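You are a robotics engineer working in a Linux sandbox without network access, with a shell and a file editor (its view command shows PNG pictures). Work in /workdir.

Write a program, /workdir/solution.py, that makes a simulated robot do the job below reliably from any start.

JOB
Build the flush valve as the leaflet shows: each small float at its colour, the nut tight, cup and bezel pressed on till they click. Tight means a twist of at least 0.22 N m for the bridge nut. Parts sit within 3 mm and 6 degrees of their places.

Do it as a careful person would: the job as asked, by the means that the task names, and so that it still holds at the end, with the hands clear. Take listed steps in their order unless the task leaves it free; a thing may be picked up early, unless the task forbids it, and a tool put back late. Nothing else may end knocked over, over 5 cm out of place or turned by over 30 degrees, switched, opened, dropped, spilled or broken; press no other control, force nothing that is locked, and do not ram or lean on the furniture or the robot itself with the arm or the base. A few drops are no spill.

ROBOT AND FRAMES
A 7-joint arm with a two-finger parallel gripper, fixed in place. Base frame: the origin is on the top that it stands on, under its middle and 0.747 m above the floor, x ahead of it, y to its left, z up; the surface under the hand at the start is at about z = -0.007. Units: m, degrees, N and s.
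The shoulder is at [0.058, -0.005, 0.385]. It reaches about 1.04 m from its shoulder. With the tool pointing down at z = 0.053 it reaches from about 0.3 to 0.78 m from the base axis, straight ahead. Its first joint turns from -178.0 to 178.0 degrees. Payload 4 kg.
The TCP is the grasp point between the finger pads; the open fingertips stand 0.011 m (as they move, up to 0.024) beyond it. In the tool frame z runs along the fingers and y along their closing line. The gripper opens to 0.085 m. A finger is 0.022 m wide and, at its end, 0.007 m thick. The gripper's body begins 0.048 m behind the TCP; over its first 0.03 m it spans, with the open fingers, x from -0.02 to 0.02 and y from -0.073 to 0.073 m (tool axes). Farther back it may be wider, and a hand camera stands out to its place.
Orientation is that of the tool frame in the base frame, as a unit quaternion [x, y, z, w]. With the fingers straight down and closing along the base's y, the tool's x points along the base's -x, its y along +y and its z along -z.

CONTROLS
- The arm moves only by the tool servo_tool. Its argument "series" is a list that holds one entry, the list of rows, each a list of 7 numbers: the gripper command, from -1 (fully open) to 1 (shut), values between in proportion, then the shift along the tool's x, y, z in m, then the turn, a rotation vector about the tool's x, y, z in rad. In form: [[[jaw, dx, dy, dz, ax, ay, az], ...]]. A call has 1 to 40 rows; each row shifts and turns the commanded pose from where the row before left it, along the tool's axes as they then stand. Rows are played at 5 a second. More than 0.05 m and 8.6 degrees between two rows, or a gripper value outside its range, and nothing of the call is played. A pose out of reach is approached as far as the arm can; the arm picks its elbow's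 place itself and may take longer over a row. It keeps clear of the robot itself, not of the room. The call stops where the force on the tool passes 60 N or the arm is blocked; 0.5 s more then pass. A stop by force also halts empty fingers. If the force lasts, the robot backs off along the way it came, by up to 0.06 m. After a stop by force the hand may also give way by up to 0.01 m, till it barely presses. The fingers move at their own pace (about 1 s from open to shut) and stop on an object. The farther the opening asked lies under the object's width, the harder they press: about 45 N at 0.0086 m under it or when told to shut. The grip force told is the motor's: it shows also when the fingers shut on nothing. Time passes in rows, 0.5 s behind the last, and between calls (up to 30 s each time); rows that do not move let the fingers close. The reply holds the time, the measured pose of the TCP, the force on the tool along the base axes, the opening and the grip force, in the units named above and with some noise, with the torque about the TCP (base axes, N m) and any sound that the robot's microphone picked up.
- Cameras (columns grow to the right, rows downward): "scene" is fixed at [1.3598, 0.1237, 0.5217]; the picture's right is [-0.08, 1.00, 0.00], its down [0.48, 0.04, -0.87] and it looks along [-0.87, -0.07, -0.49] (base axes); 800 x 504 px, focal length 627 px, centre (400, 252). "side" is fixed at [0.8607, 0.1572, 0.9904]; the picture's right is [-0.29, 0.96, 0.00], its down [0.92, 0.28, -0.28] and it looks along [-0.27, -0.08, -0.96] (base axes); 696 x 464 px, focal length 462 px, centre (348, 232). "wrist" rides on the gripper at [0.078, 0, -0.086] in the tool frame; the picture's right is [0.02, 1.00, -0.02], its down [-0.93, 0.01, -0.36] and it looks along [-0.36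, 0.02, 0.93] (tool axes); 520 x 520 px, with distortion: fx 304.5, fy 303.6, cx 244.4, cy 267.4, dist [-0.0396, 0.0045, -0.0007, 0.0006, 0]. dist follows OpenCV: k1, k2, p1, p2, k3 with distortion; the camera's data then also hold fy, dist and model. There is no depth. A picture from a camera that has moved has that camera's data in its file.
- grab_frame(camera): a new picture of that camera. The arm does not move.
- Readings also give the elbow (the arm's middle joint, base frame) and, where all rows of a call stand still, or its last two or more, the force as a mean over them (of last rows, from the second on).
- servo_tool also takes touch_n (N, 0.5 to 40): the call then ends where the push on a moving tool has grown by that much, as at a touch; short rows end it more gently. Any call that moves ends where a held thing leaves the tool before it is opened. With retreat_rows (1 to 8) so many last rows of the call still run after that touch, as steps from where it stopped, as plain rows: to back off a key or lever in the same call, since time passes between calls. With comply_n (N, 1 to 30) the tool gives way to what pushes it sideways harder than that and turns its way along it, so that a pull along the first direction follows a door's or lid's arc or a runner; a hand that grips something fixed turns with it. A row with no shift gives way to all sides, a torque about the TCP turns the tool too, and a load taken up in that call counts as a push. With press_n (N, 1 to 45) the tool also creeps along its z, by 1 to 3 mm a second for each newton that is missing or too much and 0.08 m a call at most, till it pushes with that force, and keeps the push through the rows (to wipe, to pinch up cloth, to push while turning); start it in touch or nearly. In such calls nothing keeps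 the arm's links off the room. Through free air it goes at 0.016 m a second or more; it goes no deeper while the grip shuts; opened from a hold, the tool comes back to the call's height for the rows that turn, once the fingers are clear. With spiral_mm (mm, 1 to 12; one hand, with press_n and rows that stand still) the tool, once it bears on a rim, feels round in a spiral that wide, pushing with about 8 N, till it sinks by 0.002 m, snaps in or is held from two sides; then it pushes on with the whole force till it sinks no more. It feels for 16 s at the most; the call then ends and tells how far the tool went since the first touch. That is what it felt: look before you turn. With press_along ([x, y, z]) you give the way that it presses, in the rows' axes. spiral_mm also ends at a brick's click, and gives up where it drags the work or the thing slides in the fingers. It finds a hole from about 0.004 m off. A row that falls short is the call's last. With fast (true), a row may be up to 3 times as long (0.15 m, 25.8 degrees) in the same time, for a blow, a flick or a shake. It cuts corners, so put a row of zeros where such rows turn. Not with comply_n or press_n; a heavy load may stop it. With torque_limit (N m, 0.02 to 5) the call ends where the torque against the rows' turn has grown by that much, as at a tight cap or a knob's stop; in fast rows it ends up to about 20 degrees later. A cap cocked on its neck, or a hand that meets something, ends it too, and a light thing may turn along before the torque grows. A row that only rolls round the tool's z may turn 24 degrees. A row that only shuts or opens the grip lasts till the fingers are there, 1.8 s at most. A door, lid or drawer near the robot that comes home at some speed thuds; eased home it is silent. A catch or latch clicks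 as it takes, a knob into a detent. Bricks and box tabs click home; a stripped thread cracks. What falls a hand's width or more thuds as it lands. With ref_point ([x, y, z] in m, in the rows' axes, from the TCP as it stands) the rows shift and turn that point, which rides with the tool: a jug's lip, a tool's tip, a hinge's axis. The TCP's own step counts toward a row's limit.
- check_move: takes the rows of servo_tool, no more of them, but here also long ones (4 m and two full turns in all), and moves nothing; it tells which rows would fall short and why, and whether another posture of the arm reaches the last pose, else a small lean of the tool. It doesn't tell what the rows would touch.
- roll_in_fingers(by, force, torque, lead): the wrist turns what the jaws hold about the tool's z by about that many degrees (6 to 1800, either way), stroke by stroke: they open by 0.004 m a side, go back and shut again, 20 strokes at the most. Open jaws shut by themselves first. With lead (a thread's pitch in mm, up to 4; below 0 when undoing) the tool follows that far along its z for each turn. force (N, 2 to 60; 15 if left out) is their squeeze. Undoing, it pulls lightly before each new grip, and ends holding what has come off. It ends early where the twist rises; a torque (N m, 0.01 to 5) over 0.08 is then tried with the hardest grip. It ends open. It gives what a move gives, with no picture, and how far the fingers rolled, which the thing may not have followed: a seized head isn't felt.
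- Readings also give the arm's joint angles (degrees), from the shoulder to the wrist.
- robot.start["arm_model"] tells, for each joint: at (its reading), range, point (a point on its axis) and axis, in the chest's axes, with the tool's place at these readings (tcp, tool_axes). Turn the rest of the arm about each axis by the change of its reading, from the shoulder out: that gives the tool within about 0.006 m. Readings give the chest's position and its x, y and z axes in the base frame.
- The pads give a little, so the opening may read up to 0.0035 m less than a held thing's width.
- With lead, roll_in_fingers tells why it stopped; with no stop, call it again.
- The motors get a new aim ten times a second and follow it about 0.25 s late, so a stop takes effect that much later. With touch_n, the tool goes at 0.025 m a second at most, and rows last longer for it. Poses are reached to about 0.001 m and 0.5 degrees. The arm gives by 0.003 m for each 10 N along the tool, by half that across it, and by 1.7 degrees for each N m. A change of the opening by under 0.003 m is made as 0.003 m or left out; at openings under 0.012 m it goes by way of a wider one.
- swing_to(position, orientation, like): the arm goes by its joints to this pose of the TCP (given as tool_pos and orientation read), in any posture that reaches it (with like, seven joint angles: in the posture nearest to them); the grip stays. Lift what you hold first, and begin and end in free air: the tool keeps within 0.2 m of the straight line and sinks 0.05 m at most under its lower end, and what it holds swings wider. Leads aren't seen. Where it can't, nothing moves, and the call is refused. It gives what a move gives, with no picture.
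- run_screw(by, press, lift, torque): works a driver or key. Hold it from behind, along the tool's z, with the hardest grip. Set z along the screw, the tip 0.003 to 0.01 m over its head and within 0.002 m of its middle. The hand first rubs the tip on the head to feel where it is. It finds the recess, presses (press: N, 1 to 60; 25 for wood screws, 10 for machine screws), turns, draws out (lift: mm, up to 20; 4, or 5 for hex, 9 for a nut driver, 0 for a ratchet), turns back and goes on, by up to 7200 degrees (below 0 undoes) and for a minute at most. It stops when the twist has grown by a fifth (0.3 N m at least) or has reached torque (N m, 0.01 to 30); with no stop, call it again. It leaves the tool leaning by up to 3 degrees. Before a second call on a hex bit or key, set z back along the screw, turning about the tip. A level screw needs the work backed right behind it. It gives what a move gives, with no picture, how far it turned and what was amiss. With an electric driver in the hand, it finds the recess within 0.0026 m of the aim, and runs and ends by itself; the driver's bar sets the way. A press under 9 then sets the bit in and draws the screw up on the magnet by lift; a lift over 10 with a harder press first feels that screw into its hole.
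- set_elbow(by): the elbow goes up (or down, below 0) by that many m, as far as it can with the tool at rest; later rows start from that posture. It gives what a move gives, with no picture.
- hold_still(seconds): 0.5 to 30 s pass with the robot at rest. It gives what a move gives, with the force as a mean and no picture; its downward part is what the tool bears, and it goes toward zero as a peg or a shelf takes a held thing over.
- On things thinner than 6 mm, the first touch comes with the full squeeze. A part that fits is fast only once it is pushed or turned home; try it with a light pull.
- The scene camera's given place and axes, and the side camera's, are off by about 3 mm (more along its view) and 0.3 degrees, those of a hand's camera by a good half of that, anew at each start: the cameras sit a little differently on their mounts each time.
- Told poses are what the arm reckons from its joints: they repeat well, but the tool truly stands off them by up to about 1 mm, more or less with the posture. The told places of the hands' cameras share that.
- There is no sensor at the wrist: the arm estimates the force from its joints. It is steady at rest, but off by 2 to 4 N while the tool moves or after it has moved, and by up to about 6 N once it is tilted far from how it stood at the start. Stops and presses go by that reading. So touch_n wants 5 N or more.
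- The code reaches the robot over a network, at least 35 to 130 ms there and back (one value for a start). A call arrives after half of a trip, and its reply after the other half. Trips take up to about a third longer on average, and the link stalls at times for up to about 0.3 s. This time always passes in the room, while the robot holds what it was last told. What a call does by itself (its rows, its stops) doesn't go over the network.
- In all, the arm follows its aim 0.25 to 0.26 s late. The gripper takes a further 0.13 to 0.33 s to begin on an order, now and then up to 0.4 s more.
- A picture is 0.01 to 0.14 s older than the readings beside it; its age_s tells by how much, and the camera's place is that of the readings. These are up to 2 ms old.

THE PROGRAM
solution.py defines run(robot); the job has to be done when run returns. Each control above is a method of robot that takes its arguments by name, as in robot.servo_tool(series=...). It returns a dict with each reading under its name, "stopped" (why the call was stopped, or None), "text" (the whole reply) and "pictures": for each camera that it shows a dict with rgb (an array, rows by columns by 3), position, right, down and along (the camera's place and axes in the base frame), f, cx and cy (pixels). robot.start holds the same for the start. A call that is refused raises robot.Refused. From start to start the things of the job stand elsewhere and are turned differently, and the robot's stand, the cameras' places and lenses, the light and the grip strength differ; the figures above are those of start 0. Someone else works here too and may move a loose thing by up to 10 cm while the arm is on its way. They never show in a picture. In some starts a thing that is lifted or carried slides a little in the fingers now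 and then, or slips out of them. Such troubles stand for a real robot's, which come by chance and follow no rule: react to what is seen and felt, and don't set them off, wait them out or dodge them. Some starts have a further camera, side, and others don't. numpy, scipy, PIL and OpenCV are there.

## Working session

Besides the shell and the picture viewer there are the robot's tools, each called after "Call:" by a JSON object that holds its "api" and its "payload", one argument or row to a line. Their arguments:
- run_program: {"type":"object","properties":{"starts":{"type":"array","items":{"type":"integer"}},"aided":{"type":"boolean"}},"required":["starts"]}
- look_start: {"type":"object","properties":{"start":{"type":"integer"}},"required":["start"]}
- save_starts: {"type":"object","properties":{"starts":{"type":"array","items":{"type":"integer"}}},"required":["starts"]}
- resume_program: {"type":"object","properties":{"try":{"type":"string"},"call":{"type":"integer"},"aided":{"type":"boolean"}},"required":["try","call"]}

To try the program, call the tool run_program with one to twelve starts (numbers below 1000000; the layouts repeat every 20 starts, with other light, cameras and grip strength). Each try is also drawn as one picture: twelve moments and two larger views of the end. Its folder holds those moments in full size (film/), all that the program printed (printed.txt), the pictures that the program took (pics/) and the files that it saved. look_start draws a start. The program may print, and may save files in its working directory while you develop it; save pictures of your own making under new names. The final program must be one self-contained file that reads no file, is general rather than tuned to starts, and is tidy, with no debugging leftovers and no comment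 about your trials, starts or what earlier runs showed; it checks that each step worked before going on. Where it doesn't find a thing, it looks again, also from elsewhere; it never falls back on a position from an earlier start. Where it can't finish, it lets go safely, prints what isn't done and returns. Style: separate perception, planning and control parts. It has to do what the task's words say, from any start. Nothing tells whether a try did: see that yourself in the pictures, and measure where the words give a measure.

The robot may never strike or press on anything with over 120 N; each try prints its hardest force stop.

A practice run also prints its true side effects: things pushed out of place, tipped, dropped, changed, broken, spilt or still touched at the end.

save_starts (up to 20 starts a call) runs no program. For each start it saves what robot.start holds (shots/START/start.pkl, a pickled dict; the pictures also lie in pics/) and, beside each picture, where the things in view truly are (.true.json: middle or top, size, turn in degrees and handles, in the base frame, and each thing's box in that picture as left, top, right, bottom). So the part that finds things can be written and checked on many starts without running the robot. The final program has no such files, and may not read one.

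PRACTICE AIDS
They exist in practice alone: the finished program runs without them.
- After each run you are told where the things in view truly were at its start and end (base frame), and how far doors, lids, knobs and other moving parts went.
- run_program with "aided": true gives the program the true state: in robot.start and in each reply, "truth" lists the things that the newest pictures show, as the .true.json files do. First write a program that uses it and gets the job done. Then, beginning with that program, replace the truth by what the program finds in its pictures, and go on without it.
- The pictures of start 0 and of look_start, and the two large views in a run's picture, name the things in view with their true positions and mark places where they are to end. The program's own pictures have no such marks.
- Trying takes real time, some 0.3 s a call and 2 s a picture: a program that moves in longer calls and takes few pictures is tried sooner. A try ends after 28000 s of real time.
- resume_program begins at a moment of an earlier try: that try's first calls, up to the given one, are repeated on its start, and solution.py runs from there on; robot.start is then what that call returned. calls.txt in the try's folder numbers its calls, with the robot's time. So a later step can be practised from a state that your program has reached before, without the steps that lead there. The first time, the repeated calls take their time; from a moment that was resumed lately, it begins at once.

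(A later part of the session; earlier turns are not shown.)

Call:
{"api": "run_program", "payload": {
  "starts": [20,21,22,23,24,25,26,27,28,29],
  "aided": true
}}

```text
start 20: the program ran to its end; ended at 56 s after 37 calls; force stops 0; side effects: none; picture: runs/005_start20/film.png
truly, at the start (base frame, m): flush valve body middle [0.599, 0.032, 0.074], turned -130.0 degrees; valve seal middle [0.857, -0.123, 0.003], turned 142.0 degrees; valve piston middle [0.277, 0.209, 0.009], turned -69.0 degrees; main float middle [0.789, -0.04, 0.016], turned 149.0 degrees; long float stop middle [0.426, 0.266, 0.019], turned 138.0 degrees; half flush float middle [0.659, -0.186, 0.01], turned -45.0 degrees; short float stop middle [0.721, -0.121, 0.006], turned 167.0 degrees; full flush float middle [0.736, -0.255, 0.01], turned 147.0 degrees; valve bridge middle [0.276, 0.108, 0.001], turned -37.0 degrees; ring button middle [0.413, 0.193, 0.009], turned 120.0 degrees; centre button middle [0.722, -0.16, 0.013], turned -21.0 degrees; bridge nut middle [0.358, 0.118, 0.003], turned -59.0 degrees; button cup middle [0.789, -0.177, 0.011], turned 69.0 degrees; button bezel middle [0.339, 0.291, 0.004], turned -25.0 degrees; button tray middle [0.349, 0.183, -0.002], turned 143.0 degrees
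truly, at the end (base frame, m): flush valve body middle [0.599, 0.032, 0.074], turned -130.0 degrees; valve seal middle [0.857, -0.123, 0.003], turned 142.0 degrees; valve piston middle [0.277, 0.209, 0.009], turned -69.0 degrees; main float middle [0.789, -0.04, 0.016], turned 149.0 degrees; long float stop middle [0.426, 0.266, 0.019], turned 138.0 degrees; half flush float middle [0.659, -0.186, 0.01], turned -45.0 degrees; short float stop middle [0.721, -0.121, 0.006], turned 167.0 degrees; full flush float middle [0.736, -0.255, 0.01], turned 147.0 degrees; valve bridge middle [0.276, 0.108, 0.001], turned -37.0 degrees; ring button middle [0.413, 0.193, 0.009], turned 120.0 degrees; centre button middle [0.722, -0.16, 0.013], turned -21.0 degrees; bridge nut middle [0.358, 0.118, 0.003], turned -59.0 degrees; button cup middle [0.789, -0.177, 0.011], turned 69.0 degrees; button bezel middle [0.339, 0.291, 0.004], turned -25.0 degrees; button tray middle [0.349, 0.183, -0.002], turned 143.0 degrees
over posture off [-44.   1.   0. 107. -20.  47.  40.] [-27.   1.  18. 107. -20.  47.  40.]
over posture off [-69.   3.   0. 105.  -7.  43.  14.] [-57.   3.  13. 106.  -9.  43.  15.]

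start 21: the program ran to its end; ended at 46 s after 30 calls; force stops 0; side effects: none; picture: runs/005_start21/film.png
truly, at the start (base frame, m): flush valve body middle [0.519, -0.114, 0.077], turned -86.0 degrees; valve seal middle [0.841, -0.283, 0.009], turned 129.0 degrees; valve piston middle [0.754, -0.216, 0.015], turned -155.0 degrees; main float middle [0.343, 0.15, 0.022], turned 180.0 degrees; long float stop middle [0.513, 0.128, 0.024], turned 69.0 degrees; half flush float middle [0.683, -0.377, 0.016], turned 127.0 degrees; short float stop middle [0.693, -0.218, 0.012], turned -29.0 degrees; full flush float middle [0.611, -0.321, 0.016], turned 121.0 degrees; valve bridge middle [0.292, 0.029, 0.007], turned -56.0 degrees; ring button middle [0.445, 0.057, 0.015], turned 107.0 degrees; centre button middle [0.685, -0.269, 0.019], turned -165.0 degrees; bridge nut middle [0.367, 0.064, 0.009], turned -109.0 degrees; button cup middle [0.755, -0.353, 0.017], turned -2.0 degrees; button bezel middle [0.419, 0.208, 0.01], turned -131.0 degrees; button tray middle [0.383, 0.109, 0.005], turned 121.0 degrees; flush valve leaflet middle [0.372, -0.338, 0.131], turned 122.0 degrees
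truly, at the end (base frame, m): flush valve body middle [0.519, -0.114, 0.077], turned -86.0 degrees; valve seal middle [0.841, -0.283, 0.009], turned 129.0 degrees; valve piston middle [0.754, -0.216, 0.015], turned -155.0 degrees; main float middle [0.343, 0.15, 0.022], turned 180.0 degrees; long float stop middle [0.513, 0.128, 0.024], turned 69.0 degrees; half flush float middle [0.683, -0.377, 0.016], turned 127.0 degrees; short float stop middle [0.693, -0.218, 0.012], turned -29.0 degrees; full flush float middle [0.611, -0.321, 0.016], turned 121.0 degrees; valve bridge middle [0.292, 0.029, 0.007], turned -56.0 degrees; ring button middle [0.445, 0.057, 0.015], turned 107.0 degrees; centre button middle [0.685, -0.269, 0.019], turned -165.0 degrees; bridge nut middle [0.367, 0.064, 0.009], turned -109.0 degrees; button cup middle [0.755, -0.353, 0.017], turned -2.0 degrees; button bezel middle [0.419, 0.208, 0.01], turned -131.0 degrees; button tray middle [0.383, 0.109, 0.005], turned 121.0 degrees; flush valve leaflet middle [0.372, -0.338, 0.131], turned 122.0 degrees
over posture off [-45.   1.   0. 108. -21.  46.  41.] [-56.   1. -11. 108. -20.  46.  41.]
over posture off [ -9.  -1.   1. 110. -18.  44.  35.] [-36.  -0. -26. 110. -18.  45.  35.]
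over posture off [ 27.  -0.   1. 110. -14.  43.  27.] [-16.   1. -42. 108. -13.  43.  26.]
no float tray

start 22: the program ran to its end; ended at 52 s after 35 calls; force stops 0; side effects: none; picture: runs/005_start22/film.png
truly, at the start (base frame, m): flush valve body middle [0.524, 0.109, 0.086], turned 12.0 degrees; valve seal middle [0.815, -0.041, 0.009], turned 149.0 degrees; valve piston middle [0.742, 0.001, 0.016], turned -156.0 degrees; main float middle [0.765, -0.101, 0.023], turned -89.0 degrees; long float stop middle [0.713, -0.089, 0.026], turned -81.0 degrees; half flush float middle [0.654, -0.146, 0.017], turned -52.0 degrees; short float stop middle [0.656, -0.032, 0.013], turned 159.0 degrees; full flush float middle [0.713, -0.159, 0.017], turned 150.0 degrees; valve bridge middle [0.286, 0.228, 0.007], turned -51.0 degrees; ring button middle [0.435, 0.238, 0.016], turned -131.0 degrees; centre button middle [0.463, 0.292, 0.02], turned 100.0 degrees; bridge nut middle [0.362, 0.221, 0.01], turned 12.0 degrees; button cup middle [0.312, 0.304, 0.018], turned 137.0 degrees; button bezel middle [0.404, 0.356, 0.01], turned 4.0 degrees; button tray middle [0.366, 0.275, 0.004], turned 134.0 degrees; flush valve leaflet middle [0.325, -0.126, 0.131], turned 140.0 degrees
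truly, at the end (base frame, m): flush valve body middle [0.524, 0.109, 0.086], turned 12.0 degrees; valve seal middle [0.815, -0.041, 0.009], turned 149.0 degrees; valve piston middle [0.742, 0.001, 0.016], turned -156.0 degrees; main float middle [0.765, -0.101, 0.023], turned -89.0 degrees; long float stop middle [0.713, -0.089, 0.026], turned -81.0 degrees; half flush float middle [0.654, -0.146, 0.017], turned -52.0 degrees; short float stop middle [0.656, -0.032, 0.013], turned 159.0 degrees; full flush float middle [0.713, -0.159, 0.017], turned 150.0 degrees; valve bridge middle [0.286, 0.228, 0.007], turned -51.0 degrees; ring button middle [0.435, 0.238, 0.016], turned -131.0 degrees; centre button middle [0.463, 0.292, 0.02], turned 100.0 degrees; bridge nut middle [0.362, 0.221, 0.01], turned 12.0 degrees; button cup middle [0.312, 0.304, 0.018], turned 137.0 degrees; button bezel middle [0.404, 0.356, 0.01], turned 4.0 degrees; button tray middle [0.366, 0.275, 0.004], turned 134.0 degrees; flush valve leaflet middle [0.325, -0.126, 0.131], turned 140.0 degrees
over posture off [ -8.  -1.   1. 108. -16.  46.  32.] [  8.  -2.  16. 109. -15.  46.  31.]

start 23: the program ran to its end; ended at 48 s after 29 calls; force stops 0; side effects: none; picture: runs/005_start23/film.png
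truly, at the start (base frame, m): flush valve body middle [0.4, 0.458, 0.085], turned 97.0 degrees; valve seal middle [0.645, 0.591, 0.01], turned -176.0 degrees; valve piston middle [0.567, 0.573, 0.016], turned 63.0 degrees; main float middle [0.669, 0.493, 0.023], turned -37.0 degrees; long float stop middle [0.076, 0.566, 0.026], turned -124.0 degrees; half flush float middle [0.576, 0.398, 0.017], turned -72.0 degrees; short float stop middle [0.519, 0.481, 0.013], turned -49.0 degrees; full flush float middle [0.65, 0.427, 0.017], turned 122.0 degrees; valve bridge middle [0.128, 0.37, 0.008], turned -159.0 degrees; ring button middle [0.099, 0.514, 0.016], turned 45.0 degrees; centre button middle [0.58, 0.465, 0.02], turned 178.0 degrees; bridge nut middle [0.133, 0.456, 0.01], turned -18.0 degrees; button cup middle [0.066, 0.409, 0.018], turned -89.0 degrees; button bezel middle [0.011, 0.485, 0.011], turned 155.0 degrees; flush valve leaflet middle [0.4, 0.159, 0.132], turned 177.0 degrees; float tray middle [0.6, 0.498, 0.005], turned -176.0 degrees
truly, at the end (base frame, m): flush valve body middle [0.4, 0.458, 0.085], turned 97.0 degrees; valve seal middle [0.645, 0.591, 0.01], turned -176.0 degrees; valve piston middle [0.567, 0.573, 0.016], turned 63.0 degrees; main float middle [0.669, 0.493, 0.023], turned -37.0 degrees; long float stop middle [0.076, 0.566, 0.026], turned -124.0 degrees; half flush float middle [0.576, 0.398, 0.017], turned -72.0 degrees; short float stop middle [0.519, 0.481, 0.013], turned -49.0 degrees; full flush float middle [0.65, 0.427, 0.017], turned 122.0 degrees; valve bridge middle [0.128, 0.37, 0.008], turned -159.0 degrees; ring button middle [0.099, 0.514, 0.016], turned 45.0 degrees; centre button middle [0.58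, 0.465, 0.02], turned 178.0 degrees; bridge nut middle [0.133, 0.456, 0.01], turned -18.0 degrees; button cup middle [0.066, 0.409, 0.018], turned -89.0 degrees; button bezel middle [0.011, 0.485, 0.011], turned 155.0 degrees; float tray middle [0.6, 0.498, 0.005], turned -176.0 degrees; yellow t-shirt middle [0.831, 0.334, 0.031], its own corners (two of the hem, then the upper outer ends) [[0.752, 0.323, 0.001], [0.823, 0.337, 0.0], [0.887, 0.239, 0.0], [0.77, 0.406, 0.0]], the middle of its top edge [0.916, 0.318, 0.004], 20% lying open
truly, parts that move: clothes peg jaw turns from 0 (shut) to 21 (open) degrees: -0 at the start, -0 to -0 on the way, -0 at the end
over posture off [ -9.  -1.   1. 109. -17.  45.  34.] [  4.  -1.  14. 110. -17.  45.  33.]
no button tray

start 24: the program ran to its end; ended at 54 s after 36 calls; force stops 0; side effects: none; picture: runs/005_start24/film.png
truly, at the start (base frame, m): flush valve body middle [0.504, 0.08, 0.08], turned 78.0 degrees; valve seal middle [0.794, -0.049, 0.009], turned 147.0 degrees; valve piston middle [0.726, 0.013, 0.015], turned 174.0 degrees; main float middle [0.262, 0.245, 0.022], turned 121.0 degrees; long float stop middle [0.664, -0.098, 0.025], turned -112.0 degrees; half flush float middle [0.596, -0.147, 0.016], turned 36.0 degrees; short float stop middle [0.66, -0.023, 0.012], turned 111.0 degrees; full flush float middle [0.667, -0.198, 0.016], turned -73.0 degrees; valve bridge middle [0.254, 0.172, 0.007], turned -44.0 degrees; ring button middle [0.372, 0.257, 0.015], turned -176.0 degrees; centre button middle [0.383, 0.309, 0.019], turned 26.0 degrees; bridge nut middle [0.311, 0.209, 0.009], turned 92.0 degrees; button cup middle [0.747, -0.102, 0.017], turned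 23.0 degrees; button bezel middle [0.322, 0.32, 0.01], turned -130.0 degrees; flush valve leaflet middle [0.343, -0.183, 0.131], turned 145.0 degrees; float tray middle [0.704, -0.099, 0.004], turned 147.0 degrees
truly, at the end (base frame, m): flush valve body middle [0.504, 0.08, 0.08], turned 78.0 degrees; valve seal middle [0.794, -0.049, 0.009], turned 147.0 degrees; valve piston middle [0.726, 0.013, 0.015], turned 174.0 degrees; main float middle [0.262, 0.245, 0.022], turned 121.0 degrees; long float stop middle [0.664, -0.098, 0.025], turned -112.0 degrees; half flush float middle [0.596, -0.147, 0.016], turned 36.0 degrees; short float stop middle [0.66, -0.023, 0.012], turned 111.0 degrees; full flush float middle [0.667, -0.198, 0.016], turned -73.0 degrees; valve bridge middle [0.254, 0.172, 0.007], turned -44.0 degrees; ring button middle [0.372, 0.257, 0.015], turned -176.0 degrees; centre button middle [0.383, 0.309, 0.019], turned 26.0 degrees; bridge nut middle [0.311, 0.209, 0.009], turned 92.0 degrees; button cup middle [0.747, -0.102, 0.017], turned 23.0 degrees; button bezel middle [0.322, 0.32, 0.01], turned -130.0 degrees; button tray middle [0.316, 0.258, 0.004], turned 138.0 degrees
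truly, parts that move: spray bottle trigger turns from 0 (shut) to 20 (open) degrees: -0 at the start, -0 to -0 on the way, -0 at the end
over posture off [ -9.  -1.   1. 109. -17.  46.  33.] [  8.  -2.  17. 109. -16.  46.  33.]

start 25: the program ran to its end; ended at 57 s after 37 calls; force stops 0; side effects: none; picture: runs/005_start25/film.png
truly, at the start (base frame, m): flush valve body middle [0.564, -0.108, 0.072], turned -13.0 degrees; valve seal middle [0.84, -0.308, 0.004], turned 126.0 degrees; valve piston middle [0.771, -0.352, 0.01], turned 150.0 degrees; main float middle [0.349, 0.103, 0.017], turned 162.0 degrees; long float stop middle [0.505, 0.161, 0.02], turned 27.0 degrees; half flush float middle [0.635, -0.321, 0.011], turned 170.0 degrees; short float stop middle [0.715, -0.275, 0.008], turned 147.0 degrees; full flush float middle [0.708, -0.405, 0.011], turned -144.0 degrees; valve bridge middle [0.312, 0.041, 0.003], turned 135.0 degrees; ring button middle [0.457, 0.114, 0.01], turned -51.0 degrees; centre button middle [0.675, -0.321, 0.014], turned 39.0 degrees; bridge nut middle [0.433, 0.026, 0.005], turned 174.0 degrees; button cup middle [0.762, -0.226, 0.012], turned -49.0 degrees; button bezel middle [0.399, 0.198, 0.005], turned 110.0 degrees; flush valve leaflet middle [0.309, -0.221, 0.127], turned 132.0 degrees; float tray middle [0.735, -0.321, 0.0], turned 126.0 degrees
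truly, at the end (base frame, m): flush valve body middle [0.638, -0.046, 0.072], turned -11.0 degrees; valve seal middle [0.84, -0.308, 0.004], turned 126.0 degrees; valve piston middle [0.771, -0.352, 0.01], turned 150.0 degrees; main float middle [0.349, 0.103, 0.017], turned 162.0 degrees; long float stop middle [0.505, 0.161, 0.02], turned 27.0 degrees; half flush float middle [0.635, -0.321, 0.011], turned 170.0 degrees; short float stop middle [0.715, -0.275, 0.008], turned 147.0 degrees; full flush float middle [0.708, -0.405, 0.011], turned -144.0 degrees; valve bridge middle [0.312, 0.041, 0.003], turned 135.0 degrees; ring button middle [0.457, 0.114, 0.01], turned -51.0 degrees; centre button middle [0.675, -0.321, 0.014], turned 39.0 degrees; bridge nut middle [0.433, 0.026, 0.005], turned 174.0 degrees; button cup middle [0.762, -0.226, 0.012], turned -49.0 degrees; button bezel middle [0.399, 0.198, 0.005], turned 110.0 degrees; button tray middle [0.396, 0.108, 0.0], turned 138.0 degrees; flush valve leaflet middle [0.309, -0.221, 0.127], turned 132.0 degrees
over posture off [  8.   1.   1. 102.   9.  59. -26.] [ -1.   1.  -9. 102.   9.  59. -26.]

start 26: the program ran to its end; ended at 61 s after 38 calls; force stops 0; side effects: none; picture: runs/005_start26/film.png
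truly, at the start (base frame, m): flush valve body middle [0.503, -0.335, 0.075], turned -131.0 degrees; valve seal middle [0.601, -0.649, 0.001], turned 89.0 degrees; valve piston middle [0.576, -0.557, 0.007], turned 116.0 degrees; main float middle [0.435, -0.003, 0.014], turned -55.0 degrees; long float stop middle [0.58, -0.124, 0.017], turned 130.0 degrees; half flush float middle [0.4, -0.529, 0.008], turned -102.0 degrees; short float stop middle [0.503, -0.52, 0.004], turned -46.0 degrees; full flush float middle [0.398, -0.632, 0.008], turned 168.0 degrees; valve bridge middle [0.36, -0.05, -0.001], turned 78.0 degrees; ring button middle [0.526, -0.108, 0.007], turned 51.0 degrees; centre button middle [0.5, -0.574, 0.011], turned 49.0 degrees; bridge nut middle [0.424, -0.107, 0.001], turned -44.0 degrees; button cup middle [0.482, -0.646, 0.009], turned -87.0 degrees; button bezel middle [0.537, -0.012, 0.002], turned -32.0 degrees; flush valve leaflet middle [0.153, -0.363, 0.123], turned 95.0 degrees; float tray middle [0.507, -0.599, -0.004], turned 89.0 degrees
truly, at the end (base frame, m): flush valve body middle [0.503, -0.335, 0.075], turned -131.0 degrees; valve seal middle [0.601, -0.649, 0.001], turned 89.0 degrees; valve piston middle [0.576, -0.557, 0.007], turned 116.0 degrees; main float middle [0.435, -0.003, 0.014], turned -55.0 degrees; long float stop middle [0.58, -0.124, 0.017], turned 130.0 degrees; half flush float middle [0.4, -0.529, 0.008], turned -102.0 degrees; short float stop middle [0.503, -0.52, 0.004], turned -46.0 degrees; full flush float middle [0.398, -0.632, 0.008], turned 168.0 degrees; valve bridge middle [0.36, -0.05, -0.001], turned 78.0 degrees; ring button middle [0.526, -0.108, 0.007], turned 51.0 degrees;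 centre button middle [0.5, -0.574, 0.011], turned 49.0 degrees; bridge nut middle [0.424, -0.107, 0.001], turned -44.0 degrees; button cup middle [0.482, -0.646, 0.009], turned -87.0 degrees; button bezel middle [0.537, -0.012, 0.002], turned -32.0 degrees; button tray middle [0.476, -0.05, -0.004], turned 83.0 degrees
over posture off [ 10.  -1.   1. 109.  17.  45. -34.] [ -5.  -1. -15. 109.  17.  45. -33.]
over posture off [ 37.  -1.   1. 109.   5.  42.  -9.] [  9.  -0. -27. 109.   4.  42.  -9.]

start 27: the program ran to its end; ended at 52 s after 35 calls; force stops 0; side effects: none; picture: runs/005_start27/film.png
truly, at the start (base frame, m): flush valve body middle [0.41, 0.316, 0.072], turned -116.0 degrees; valve seal middle [0.518, -0.009, 0.003], turned 84.0 degrees; valve piston middle [0.453, -0.002, 0.009], turned 104.0 degrees; main float middle [0.512, 0.116, 0.015], turned 36.0 degrees; long float stop middle [0.547, 0.526, 0.018], turned 164.0 degrees; half flush float middle [0.36, 0.028, 0.01], turned 132.0 degrees; short float stop middle [0.437, 0.124, 0.006], turned 113.0 degrees; full flush float middle [0.371, 0.12, 0.01], turned -8.0 degrees; valve bridge middle [0.368, 0.611, 0.001], turned -112.0 degrees; ring button middle [0.471, 0.523, 0.009], turned -145.0 degrees; centre button middle [0.405, 0.075, 0.013], turned 52.0 degrees; bridge nut middle [0.412, 0.516, 0.003], turned -106.0 degrees; button cup middle [0.453, 0.618, 0.011], turned 16.0 degrees; button bezel middle [0.54, 0.601, 0.004], turned -91.0 degrees; flush valve leaflet middle [0.175, 0.385, 0.125], turned 92.0 degrees
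truly, at the end (base frame, m): flush valve body middle [0.41, 0.316, 0.072], turned -116.0 degrees; valve seal middle [0.518, -0.009, 0.003], turned 84.0 degrees; valve piston middle [0.453, -0.002, 0.009], turned 104.0 degrees; main float middle [0.512, 0.116, 0.015], turned 36.0 degrees; long float stop middle [0.547, 0.526, 0.018], turned 164.0 degrees; half flush float middle [0.36, 0.028, 0.01], turned 132.0 degrees; short float stop middle [0.437, 0.124, 0.006], turned 113.0 degrees; full flush float middle [0.371, 0.12, 0.01], turned -8.0 degrees; valve bridge middle [0.368, 0.611, 0.001], turned -112.0 degrees; ring button middle [0.471, 0.523, 0.009], turned -145.0 degrees; centre button middle [0.405, 0.075, 0.013], turned 52.0 degrees; bridge nut middle [0.412, 0.516, 0.003], turned -106.0 degrees; button cup middle [0.453, 0.618, 0.011], turned 16.0 degrees; button bezel middle [0.54, 0.601, 0.004], turned -91.0 degrees; button tray middle [0.468, 0.581, -0.002], turned 70.0 degrees; flush valve leaflet middle [0.175, 0.385, 0.125], turned 92.0 degrees
over posture off [ -8.   2.   1. 102.  -9.  58.  27.] [  8.   1.  17. 102. -10.  58.  28.]

start 28: the program ran to its end; ended at 54 s after 36 calls; force stops 0; side effects: none; picture: runs/005_start28/film.png
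truly, at the start (base frame, m): flush valve body middle [0.488, -0.003, 0.075], turned -145.0 degrees; valve seal middle [0.76, -0.152, 0.001], turned 124.0 degrees; valve piston middle [0.718, -0.06, 0.007], turned -127.0 degrees; main float middle [0.262, 0.259, 0.014], turned 61.0 degrees; long float stop middle [0.406, 0.306, 0.017], turned 40.0 degrees; half flush float middle [0.554, -0.195, 0.008], turned -9.0 degrees; short float stop middle [0.64, -0.098, 0.004], turned 3.0 degrees; full flush float middle [0.621, -0.245, 0.008], turned 136.0 degrees; valve bridge middle [0.293, 0.154, -0.001], turned -34.0 degrees; ring button middle [0.404, 0.261, 0.007], turned -1.0 degrees; centre button middle [0.639, -0.15, 0.011], turned -151.0 degrees; bridge nut middle [0.359, 0.2, 0.001], turned 114.0 degrees; button cup middle [0.66, -0.195, 0.009], turned 4.0 degrees; button bezel middle [0.351, 0.321, 0.002], turned -44.0 degrees; button tray middle [0.335, 0.237, -0.004], turned 148.0 degrees
truly, at the end (base frame, m): flush valve body middle [0.488, -0.003, 0.075], turned -145.0 degrees; valve seal middle [0.76, -0.152, 0.001], turned 124.0 degrees; valve piston middle [0.718, -0.06, 0.007], turned -127.0 degrees; main float middle [0.262, 0.259, 0.014], turned 61.0 degrees; long float stop middle [0.406, 0.306, 0.017], turned 40.0 degrees; half flush float middle [0.554, -0.195, 0.008], turned -9.0 degrees; short float stop middle [0.64, -0.098, 0.004], turned 3.0 degrees; full flush float middle [0.621, -0.245, 0.008], turned 136.0 degrees; valve bridge middle [0.293, 0.154, -0.001], turned -34.0 degrees; ring button middle [0.404, 0.261, 0.007], turned -1.0 degrees; centre button middle [0.639, -0.15, 0.011], turned -151.0 degrees; bridge nut middle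 [0.359, 0.2, 0.001], turned 114.0 degrees; button cup middle [0.66, -0.195, 0.009], turned 4.0 degrees; button bezel middle [0.351, 0.321, 0.002], turned -44.0 degrees; button tray middle [0.335, 0.237, -0.004], turned 148.0 degrees
truly, parts that move: spray bottle trigger turns from 0 (shut) to 20 (open) degrees: -0 at the start, -0 to -0 on the way, -0 at the end
over posture off [-43.   0.   0. 106. -19.  48.  38.] [-25.  -0.  19. 107. -19.  48.  39.]

start 29: the program ran to its end; ended at 51 s after 34 calls; force stops 0; side effects: none; picture: runs/005_start29/film.png
truly, at the start (base frame, m): flush valve body middle [0.531, 0.042, 0.077], turned 120.0 degrees; valve seal middle [0.825, -0.114, 0.003], turned 138.0 degrees; valve piston middle [0.317, 0.281, 0.01], turned 72.0 degrees; main float middle [0.747, -0.195, 0.017], turned 71.0 degrees; long float stop middle [0.47, 0.243, 0.02], turned -12.0 degrees; half flush float middle [0.645, -0.174, 0.011], turned -14.0 degrees; short float stop middle [0.698, -0.08, 0.007], turned -67.0 degrees; full flush float middle [0.707, -0.236, 0.011], turned 49.0 degrees; valve bridge middle [0.257, 0.243, 0.001], turned 101.0 degrees; ring button middle [0.409, 0.212, 0.01], turned -139.0 degrees; centre button middle [0.702, -0.162, 0.014], turned -42.0 degrees; bridge nut middle [0.341, 0.192, 0.004], turned 21.0 degrees; button cup middle [0.739, -0.064, 0.012], turned -165.0 degrees; button bezel middle [0.426, 0.329, 0.004], turned -85.0 degrees; button tray middle [0.348, 0.26, -0.002], turned 101.0 degrees; flush valve leaflet middle [0.327, -0.16, 0.125], turned 134.0 degrees
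truly, at the end (base frame, m): flush valve body middle [0.531, 0.042, 0.077], turned 120.0 degrees; valve seal middle [0.825, -0.114, 0.003], turned 138.0 degrees; valve piston middle [0.317, 0.281, 0.01], turned 72.0 degrees; main float middle [0.747, -0.195, 0.017], turned 71.0 degrees; long float stop middle [0.47, 0.243, 0.02], turned -12.0 degrees; half flush float middle [0.645, -0.174, 0.011], turned -14.0 degrees; short float stop middle [0.698, -0.08, 0.007], turned -67.0 degrees; full flush float middle [0.707, -0.236, 0.011], turned 49.0 degrees; valve bridge middle [0.257, 0.243, 0.001], turned 101.0 degrees; ring button middle [0.409, 0.212, 0.01], turned -139.0 degrees; centre button middle [0.702, -0.162, 0.014], turned -42.0 degrees; bridge nut middle [0.341, 0.192, 0.004], turned 21.0 degrees; button cup middle [0.739, -0.064, 0.012], turned -165.0 degrees; button bezel middle [0.426, 0.329, 0.004], turned -85.0 degrees; button tray middle [0.348, 0.26, -0.002], turned 101.0 degrees; flush valve leaflet middle [0.327, -0.16, 0.125], turned 134.0 degrees
```

```bash
cd /workdir && ls && wc -l src/* && cat src/00_head.py src/10_shapes.py src/11_kit.py src/12_hand.py
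```

```text
c1.py
c2.py
c3.py
dv.py
e1.py
e2.py
e3.py
e4.py
mont.py
pics
runs
shots
solution.py
src
start0
tl.py
v
xlib.py
   47 src/00_head.py
  147 src/10_shapes.py
   11 src/11_kit.py
   35 src/12_hand.py
   69 src/20_camera.py
  101 src/22_fit.py
   44 src/24_mount.py
   82 src/30_kinematics.py
  135 src/32_space.py
   17 src/34_views.py
   64 src/40_arm.py
  752 total
"""Builds the flush valve from its loose parts, in the leaflet's order.

The file has four parts:
  models      the shapes of the kit and of the hand
  perception  finds and measures those shapes in pictures
  planning    chooses grasps, views and arm postures that are clear of everything
  control     moves the arm and runs the steps, checking each before the next

Lengths are in metres and angles in radians, unless a name says otherwise.
"""
import copy
from dataclasses import dataclass, field

import cv2
import numpy as np
from scipy.spatial import cKDTree
from scipy.spatial.transform import Rotation

MM = 0.001
DEG = np.pi / 180
UP = np.array([0.0, 0.0, 1.0])
PIXEL_SHIFT = 0.5


def turn(vector):
    """Rotation matrix of a rotation vector."""
    return cv2.Rodrigues(np.asarray(vector, float))[0]


def turn_vector(matrix):
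    return Rotation.from_matrix(matrix).as_rotvec()


def unit(vectors):
    return vectors / np.maximum(np.linalg.norm(vectors, axis=-1, keepdims=True), 1e-12)


def wrap(angle):
    return (angle + np.pi) % (2 * np.pi) - np.pi


def bearing(vector):
    return float(np.arctan2(vector[1], vector[0]))


def level_distance(a, b):
    return float(np.hypot(a[0] - b[0], a[1] - b[1]))


# ======================================================================================================
# Models
# ======================================================================================================

class Shape:
    """A union of upright tubes and of boxes, given in millimetres at the kit's nominal size.

    tubes: (x, y, bore radius, outer radius, bottom, top) and boxes: (x0, x1, y0, y1, z0, z1); a seventh
    number rounds the top edge. circles: (x, y, z, radius) and lines: (start, end) are further edges.
    """

    def __init__(self, tubes=(), boxes=(), circles=(), lines=()):
        tubes, boxes = (np.array([(*row, 0)[:7] for row in rows], float).reshape(-1, 7) * MM for rows in (tubes, boxes))
        self.tubes, self.boxes = tubes[:, :6], boxes[:, :6].reshape(-1, 3, 2)
        rings = [(*circle, 0) for circle in np.array(circles, float).reshape(-1, 4) * MM]
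        for x, y, bore, outer, bottom, top, rounding in tubes:
            rings += [(x, y, top, outer, rounding), (x, y, bottom, outer, 0)]
            rings += [(x, y, z, bore, 0) for z in (top, bottom) if bore > 0]
        self.rings = [ring for ring in rings if rings.count(ring) == 1]
        self.lines = [(start, end, 0) for start, end in np.array(lines, float).reshape(-1, 2, 3) * MM]
        for x0, x1, y0, y1, z0, z1, rounding in boxes:
            corners = [(x0, y0), (x1, y0), (x1, y1), (x0, y1)]
            for a, b in zip(corners, corners[1:] + corners[:1]):
                self.lines += [(np.array([*a, z1]), np.array([*b, z1]), rounding),
                               (np.array([*a, z0]), np.array([*b, z0]), 0)]
        self.height = max([*self.tubes[:, 5], *self.boxes[:, 2, 1]], default=0.0)
        self.radius = max([*self.tubes[:, 3], *np.hypot(self.boxes[:, 0, 1], self.boxes[:, 1, 1])], default=0.0)
        self.extent = max([*(np.hypot(np.hypot(*self.tubes[:, :2].T) + self.tubes[:, 3], self.tubes[:, 5])),
                           *np.linalg.norm(np.abs(self.boxes).max(2), axis=1)], default=0.0)

    def outline(self, eye):
        """Points on the edges that show from `eye`, their tangents and the number of the edge of each."""
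        edges = []
        for x, y, z, r, rounding in self.rings:
            angles = np.linspace(0, 2 * np.pi, int(np.clip(r / MM * 5, 20, 72)), endpoint=False)
            cos, sin, zero = np.cos(angles), np.sin(angles), 0 * angles
            edges.append((np.stack([x + r * cos, y + r * sin, z + zero], 1), np.stack([-sin, cos, zero], 1), rounding))
        lines = list(self.lines)
        for x, y, _, r, bottom, top in self.tubes:
            away = level_distance(eye, (x, y))
            for side in (-1, 1) if away > 1.2 * r else ():
                angle = bearing(eye[:2] - (x, y)) + side * np.arccos(r / away)
                foot = np.array([x + r * np.cos(angle), y + r * np.sin(angle), 0])
                lines.append((foot + bottom * UP, foot + top * UP, 0))
        for start, end, rounding in lines:
            count = int(np.clip(np.linalg.norm(end - start) / (1.5 * MM), 3, 36))
            share = (np.arange(count)[:, None] + 1) / (count + 1)
            edges.append((start + share * (end - start), np.tile(unit(end - start), (count, 1)), rounding))
        points, tangents = np.vstack([edge[0] for edge in edges]), np.vstack([edge[1] for edge in edges])
        numbers = np.repeat(np.arange(len(edges)), [len(edge[0]) for edge in edges])
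        rounding = np.array([edge[2] for edge in edges])[numbers]
        seen = ~self.hides(points, eye, -0.15 * MM) & ~self.hides(points + unit(eye - points) * MM, eye, -0.01 * MM)
        # A rounded edge shows only on the far side, where the line of sight grazes it.
        outward, grazed = np.cross(tangents, UP), unit(np.cross(tangents, eye - points))
        seen &= (rounding == 0) | (grazed[:, 2] > 0)
        points = points + rounding[:, None] * (grazed - outward - UP)
        return points[seen], tangents[seen], numbers[seen]

    def hides(self, points, eye, grow):
        """Whether the shape, grown by a margin, lies between each point and the eye."""
        rays = eye - points
        rays = np.where(np.abs(rays) < 1e-9, 1e-9, rays)
        hidden = np.zeros(len(points), bool)
        for x, y, bore, outer, bottom, top in self.tubes:
            spans = (np.array([bottom - grow, top + grow]) - points[:, 2:]) / rays[:, 2:]
            first, last = np.maximum(spans.min(1), 0), np.minimum(spans.max(1), 1)
            start, slope = points[:, :2] - (x, y), rays[:, :2]
            nearest = np.clip(-(start * slope).sum(1) / (slope * slope).sum(1), first, last)
            near, a, b = (np.linalg.norm(start + slope * t[:, None], axis=1) for t in (nearest, first, last))
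            hidden |= (first < last) & (near < outer + grow) & ((np.maximum(a, b) > bore - grow) | (bore == 0))
        for box in self.boxes:
            spans = (box + (-grow, grow) - points[:, :, None]) / rays[:, :, None]
            hidden |= np.maximum(spans.min(2).max(1), 0) < np.minimum(spans.max(2).min(1), 1)
        return hidden

    def distance(self, points):
        """Distance of points from the shape with its bores filled; below zero inside."""
        best = np.full(points.shape[:-1], np.inf)
        for x, y, _, outer, bottom, top in self.tubes:
            side = np.hypot(points[..., 0] - x, points[..., 1] - y) - outer
            end = np.abs(points[..., 2] - (bottom + top) / 2) - (top - bottom) / 2
            outside = np.hypot(np.maximum(side, 0), np.maximum(end, 0))
            best = np.minimum(best, outside + np.minimum(np.maximum(side, end), 0))
        for box in self.boxes:
            over = np.abs(points - box.mean(1)) - (box[:, 1] - box[:, 0]) / 2
            best = np.minimum(best, np.linalg.norm(np.maximum(over, 0), axis=-1) + np.minimum(over.max(-1), 0))
        return best


@dataclass
class Solid:
    """A shape at a place: `pos` is the middle of its underside."""
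    shape: Shape
    pos: np.ndarray
    rot: np.ndarray = field(default_factory=lambda: np.eye(3))
    scale: float = 1.0

    def to_base(self, local):
        return self.pos + self.scale * np.asarray(local) @ self.rot.T

    def to_local(self, points):
        return (points - self.pos) @ self.rot / self.scale

    def hides(self, points, eye):
        return self.shape.hides(self.to_local(points), self.to_local(eye), 1.2 * MM)

    def distance(self, points):
        return self.scale * self.shape.distance(self.to_local(points))

    def moved(self, shift=(0, 0, 0), spin=(0, 0, 0), about=None, growth=0.0):
        about = self.pos if about is None else about
        rot = turn(spin)
        return Solid(self.shape, about + shift + rot @ (self.pos - about), rot @ self.rot, self.scale + growth)

    def carried_by(self, pos, rot):
        """This solid, given in a frame at (pos, rot), in the base frame."""
        return Solid(self.shape, pos + rot @ self.pos, rot @ self.rot, self.scale)

    def seen_from(self, pos, rot):
        """This solid in the frame at (pos, rot)."""
        return Solid(self.shape, rot.T @ (self.pos - pos), rot.T @ self.rot, self.scale)

    @property
    def height(self):
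        return self.scale * self.shape.height

    @property
    def radius(self):
        return self.scale * self.shape.radius

    @property
    def axis(self):
        return self.rot[:, 2]

    @property
    def middle(self):
        return self.pos + self.axis * self.height / 2

    @property
    def top(self):
        return self.pos + self.axis * self.height

    @property
    def yaw(self):
        return bearing(self.rot[:, 0])


ROD_OFFSET, ROD_TOP, SHOULDER_TOP, NECK_TOP = 50, 136.5, 123, 168
BODY = Shape(
    tubes=[(0, 0, 0, 31, 13, 30), (0, 0, 0, 13, 30, SHOULDER_TOP, 1.5), (0, 0, 0, 10, SHOULDER_TOP, NECK_TOP, 3),
           (-ROD_OFFSET, 0, 0, 3, 29, ROD_TOP, 1.8), (ROD_OFFSET, 0, 0, 3, 29, ROD_TOP, 1.8)],
    boxes=[(-79, 79, -59, 59, 0, 13, 3), (-62, 62, -12, 12, 13, 29, 2)])
LEAFLET = Shape(boxes=[(-210, 210, 0, 297, -1, 0)])
LEAFLET_SLOPE = 62 * DEG
ROBOT_STAND = Shape(boxes=[(-130, 130, -130, 210, 0, 100)], tubes=[(60, 0, 0, 50, 100, 430), (-30, 160, 0, 32, 100, 900)])
TRAY_FLOOR, TRAY_RIM = 3.8 * MM, 13 * MM


FULL_OPENING = 85 * MM
PAD_HALF_WIDTH = 11 * MM
# The palm, the box behind it, the camera on its bracket and the wrist's sensor bar (mm, tool frame).
HAND_BOXES = [(-20, 20, -24, 24, -78, -48), (-21, 21, -43, 43, -100, -62), (-54, -28, -26, 26, -119, -81),
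              (36, 70, -10, 10, -124, -98), (62, 101, -18, 18, -116, -79), (30, 80, -48, 48, -163, -137)]


def tip_reach(opening):
    """How far the fingertips stand beyond the TCP; they swing forward on their links as they close."""
    return float(np.sqrt(57.15 ** 2 - (opening / MM / 2 - 5) ** 2) - 32.2) * MM


def finger_boxes(opening):
    """The pads with their links, in millimetres in the tool frame."""
    half, tip = opening / MM / 2, tip_reach(opening) / MM
    boxes = []
    finger = [(11.3, half, half + 7.5, tip - 37.5, tip), (7.5, half + 6, half + 14, tip - 40, tip - 7),
              (19.5, half + 1, half + 14, tip - 60, tip - 37), (13.5, half + 12, half + 31, tip - 60, tip - 42),
              (19.5, 20, max(half + 32, 64), -90, tip - 58)]
    for width, inner, outer, back, front in finger:
        boxes += [(-width, width, inner, outer, back, front), (-width, width, -outer, -inner, back, front)]
    return boxes


def pad_outline(opening):
    """The edges of the fully opened pads as the hand's camera sees them."""
    lines = []
    for side in (-1, 1):
        face, strip_in, strip_out = (side * (opening / MM / 2 + depth) for depth in (0, 1.28, 6.34))
        lines += [((11, strip_in, -26), (11, strip_in, 6)), ((11, strip_out, -26), (11, strip_out, 6)),
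                  ((11, strip_in, -26.5), (11, strip_out, -26.5)), ((10.5, face, 8.1), (10.5, strip_out, 8.1)),
                  ((-7, face, 11.3), (7, face, 11.3)), ((-11.3, face, -25), (-11.3, face, 6))]
    return Shape(lines=lines)
```

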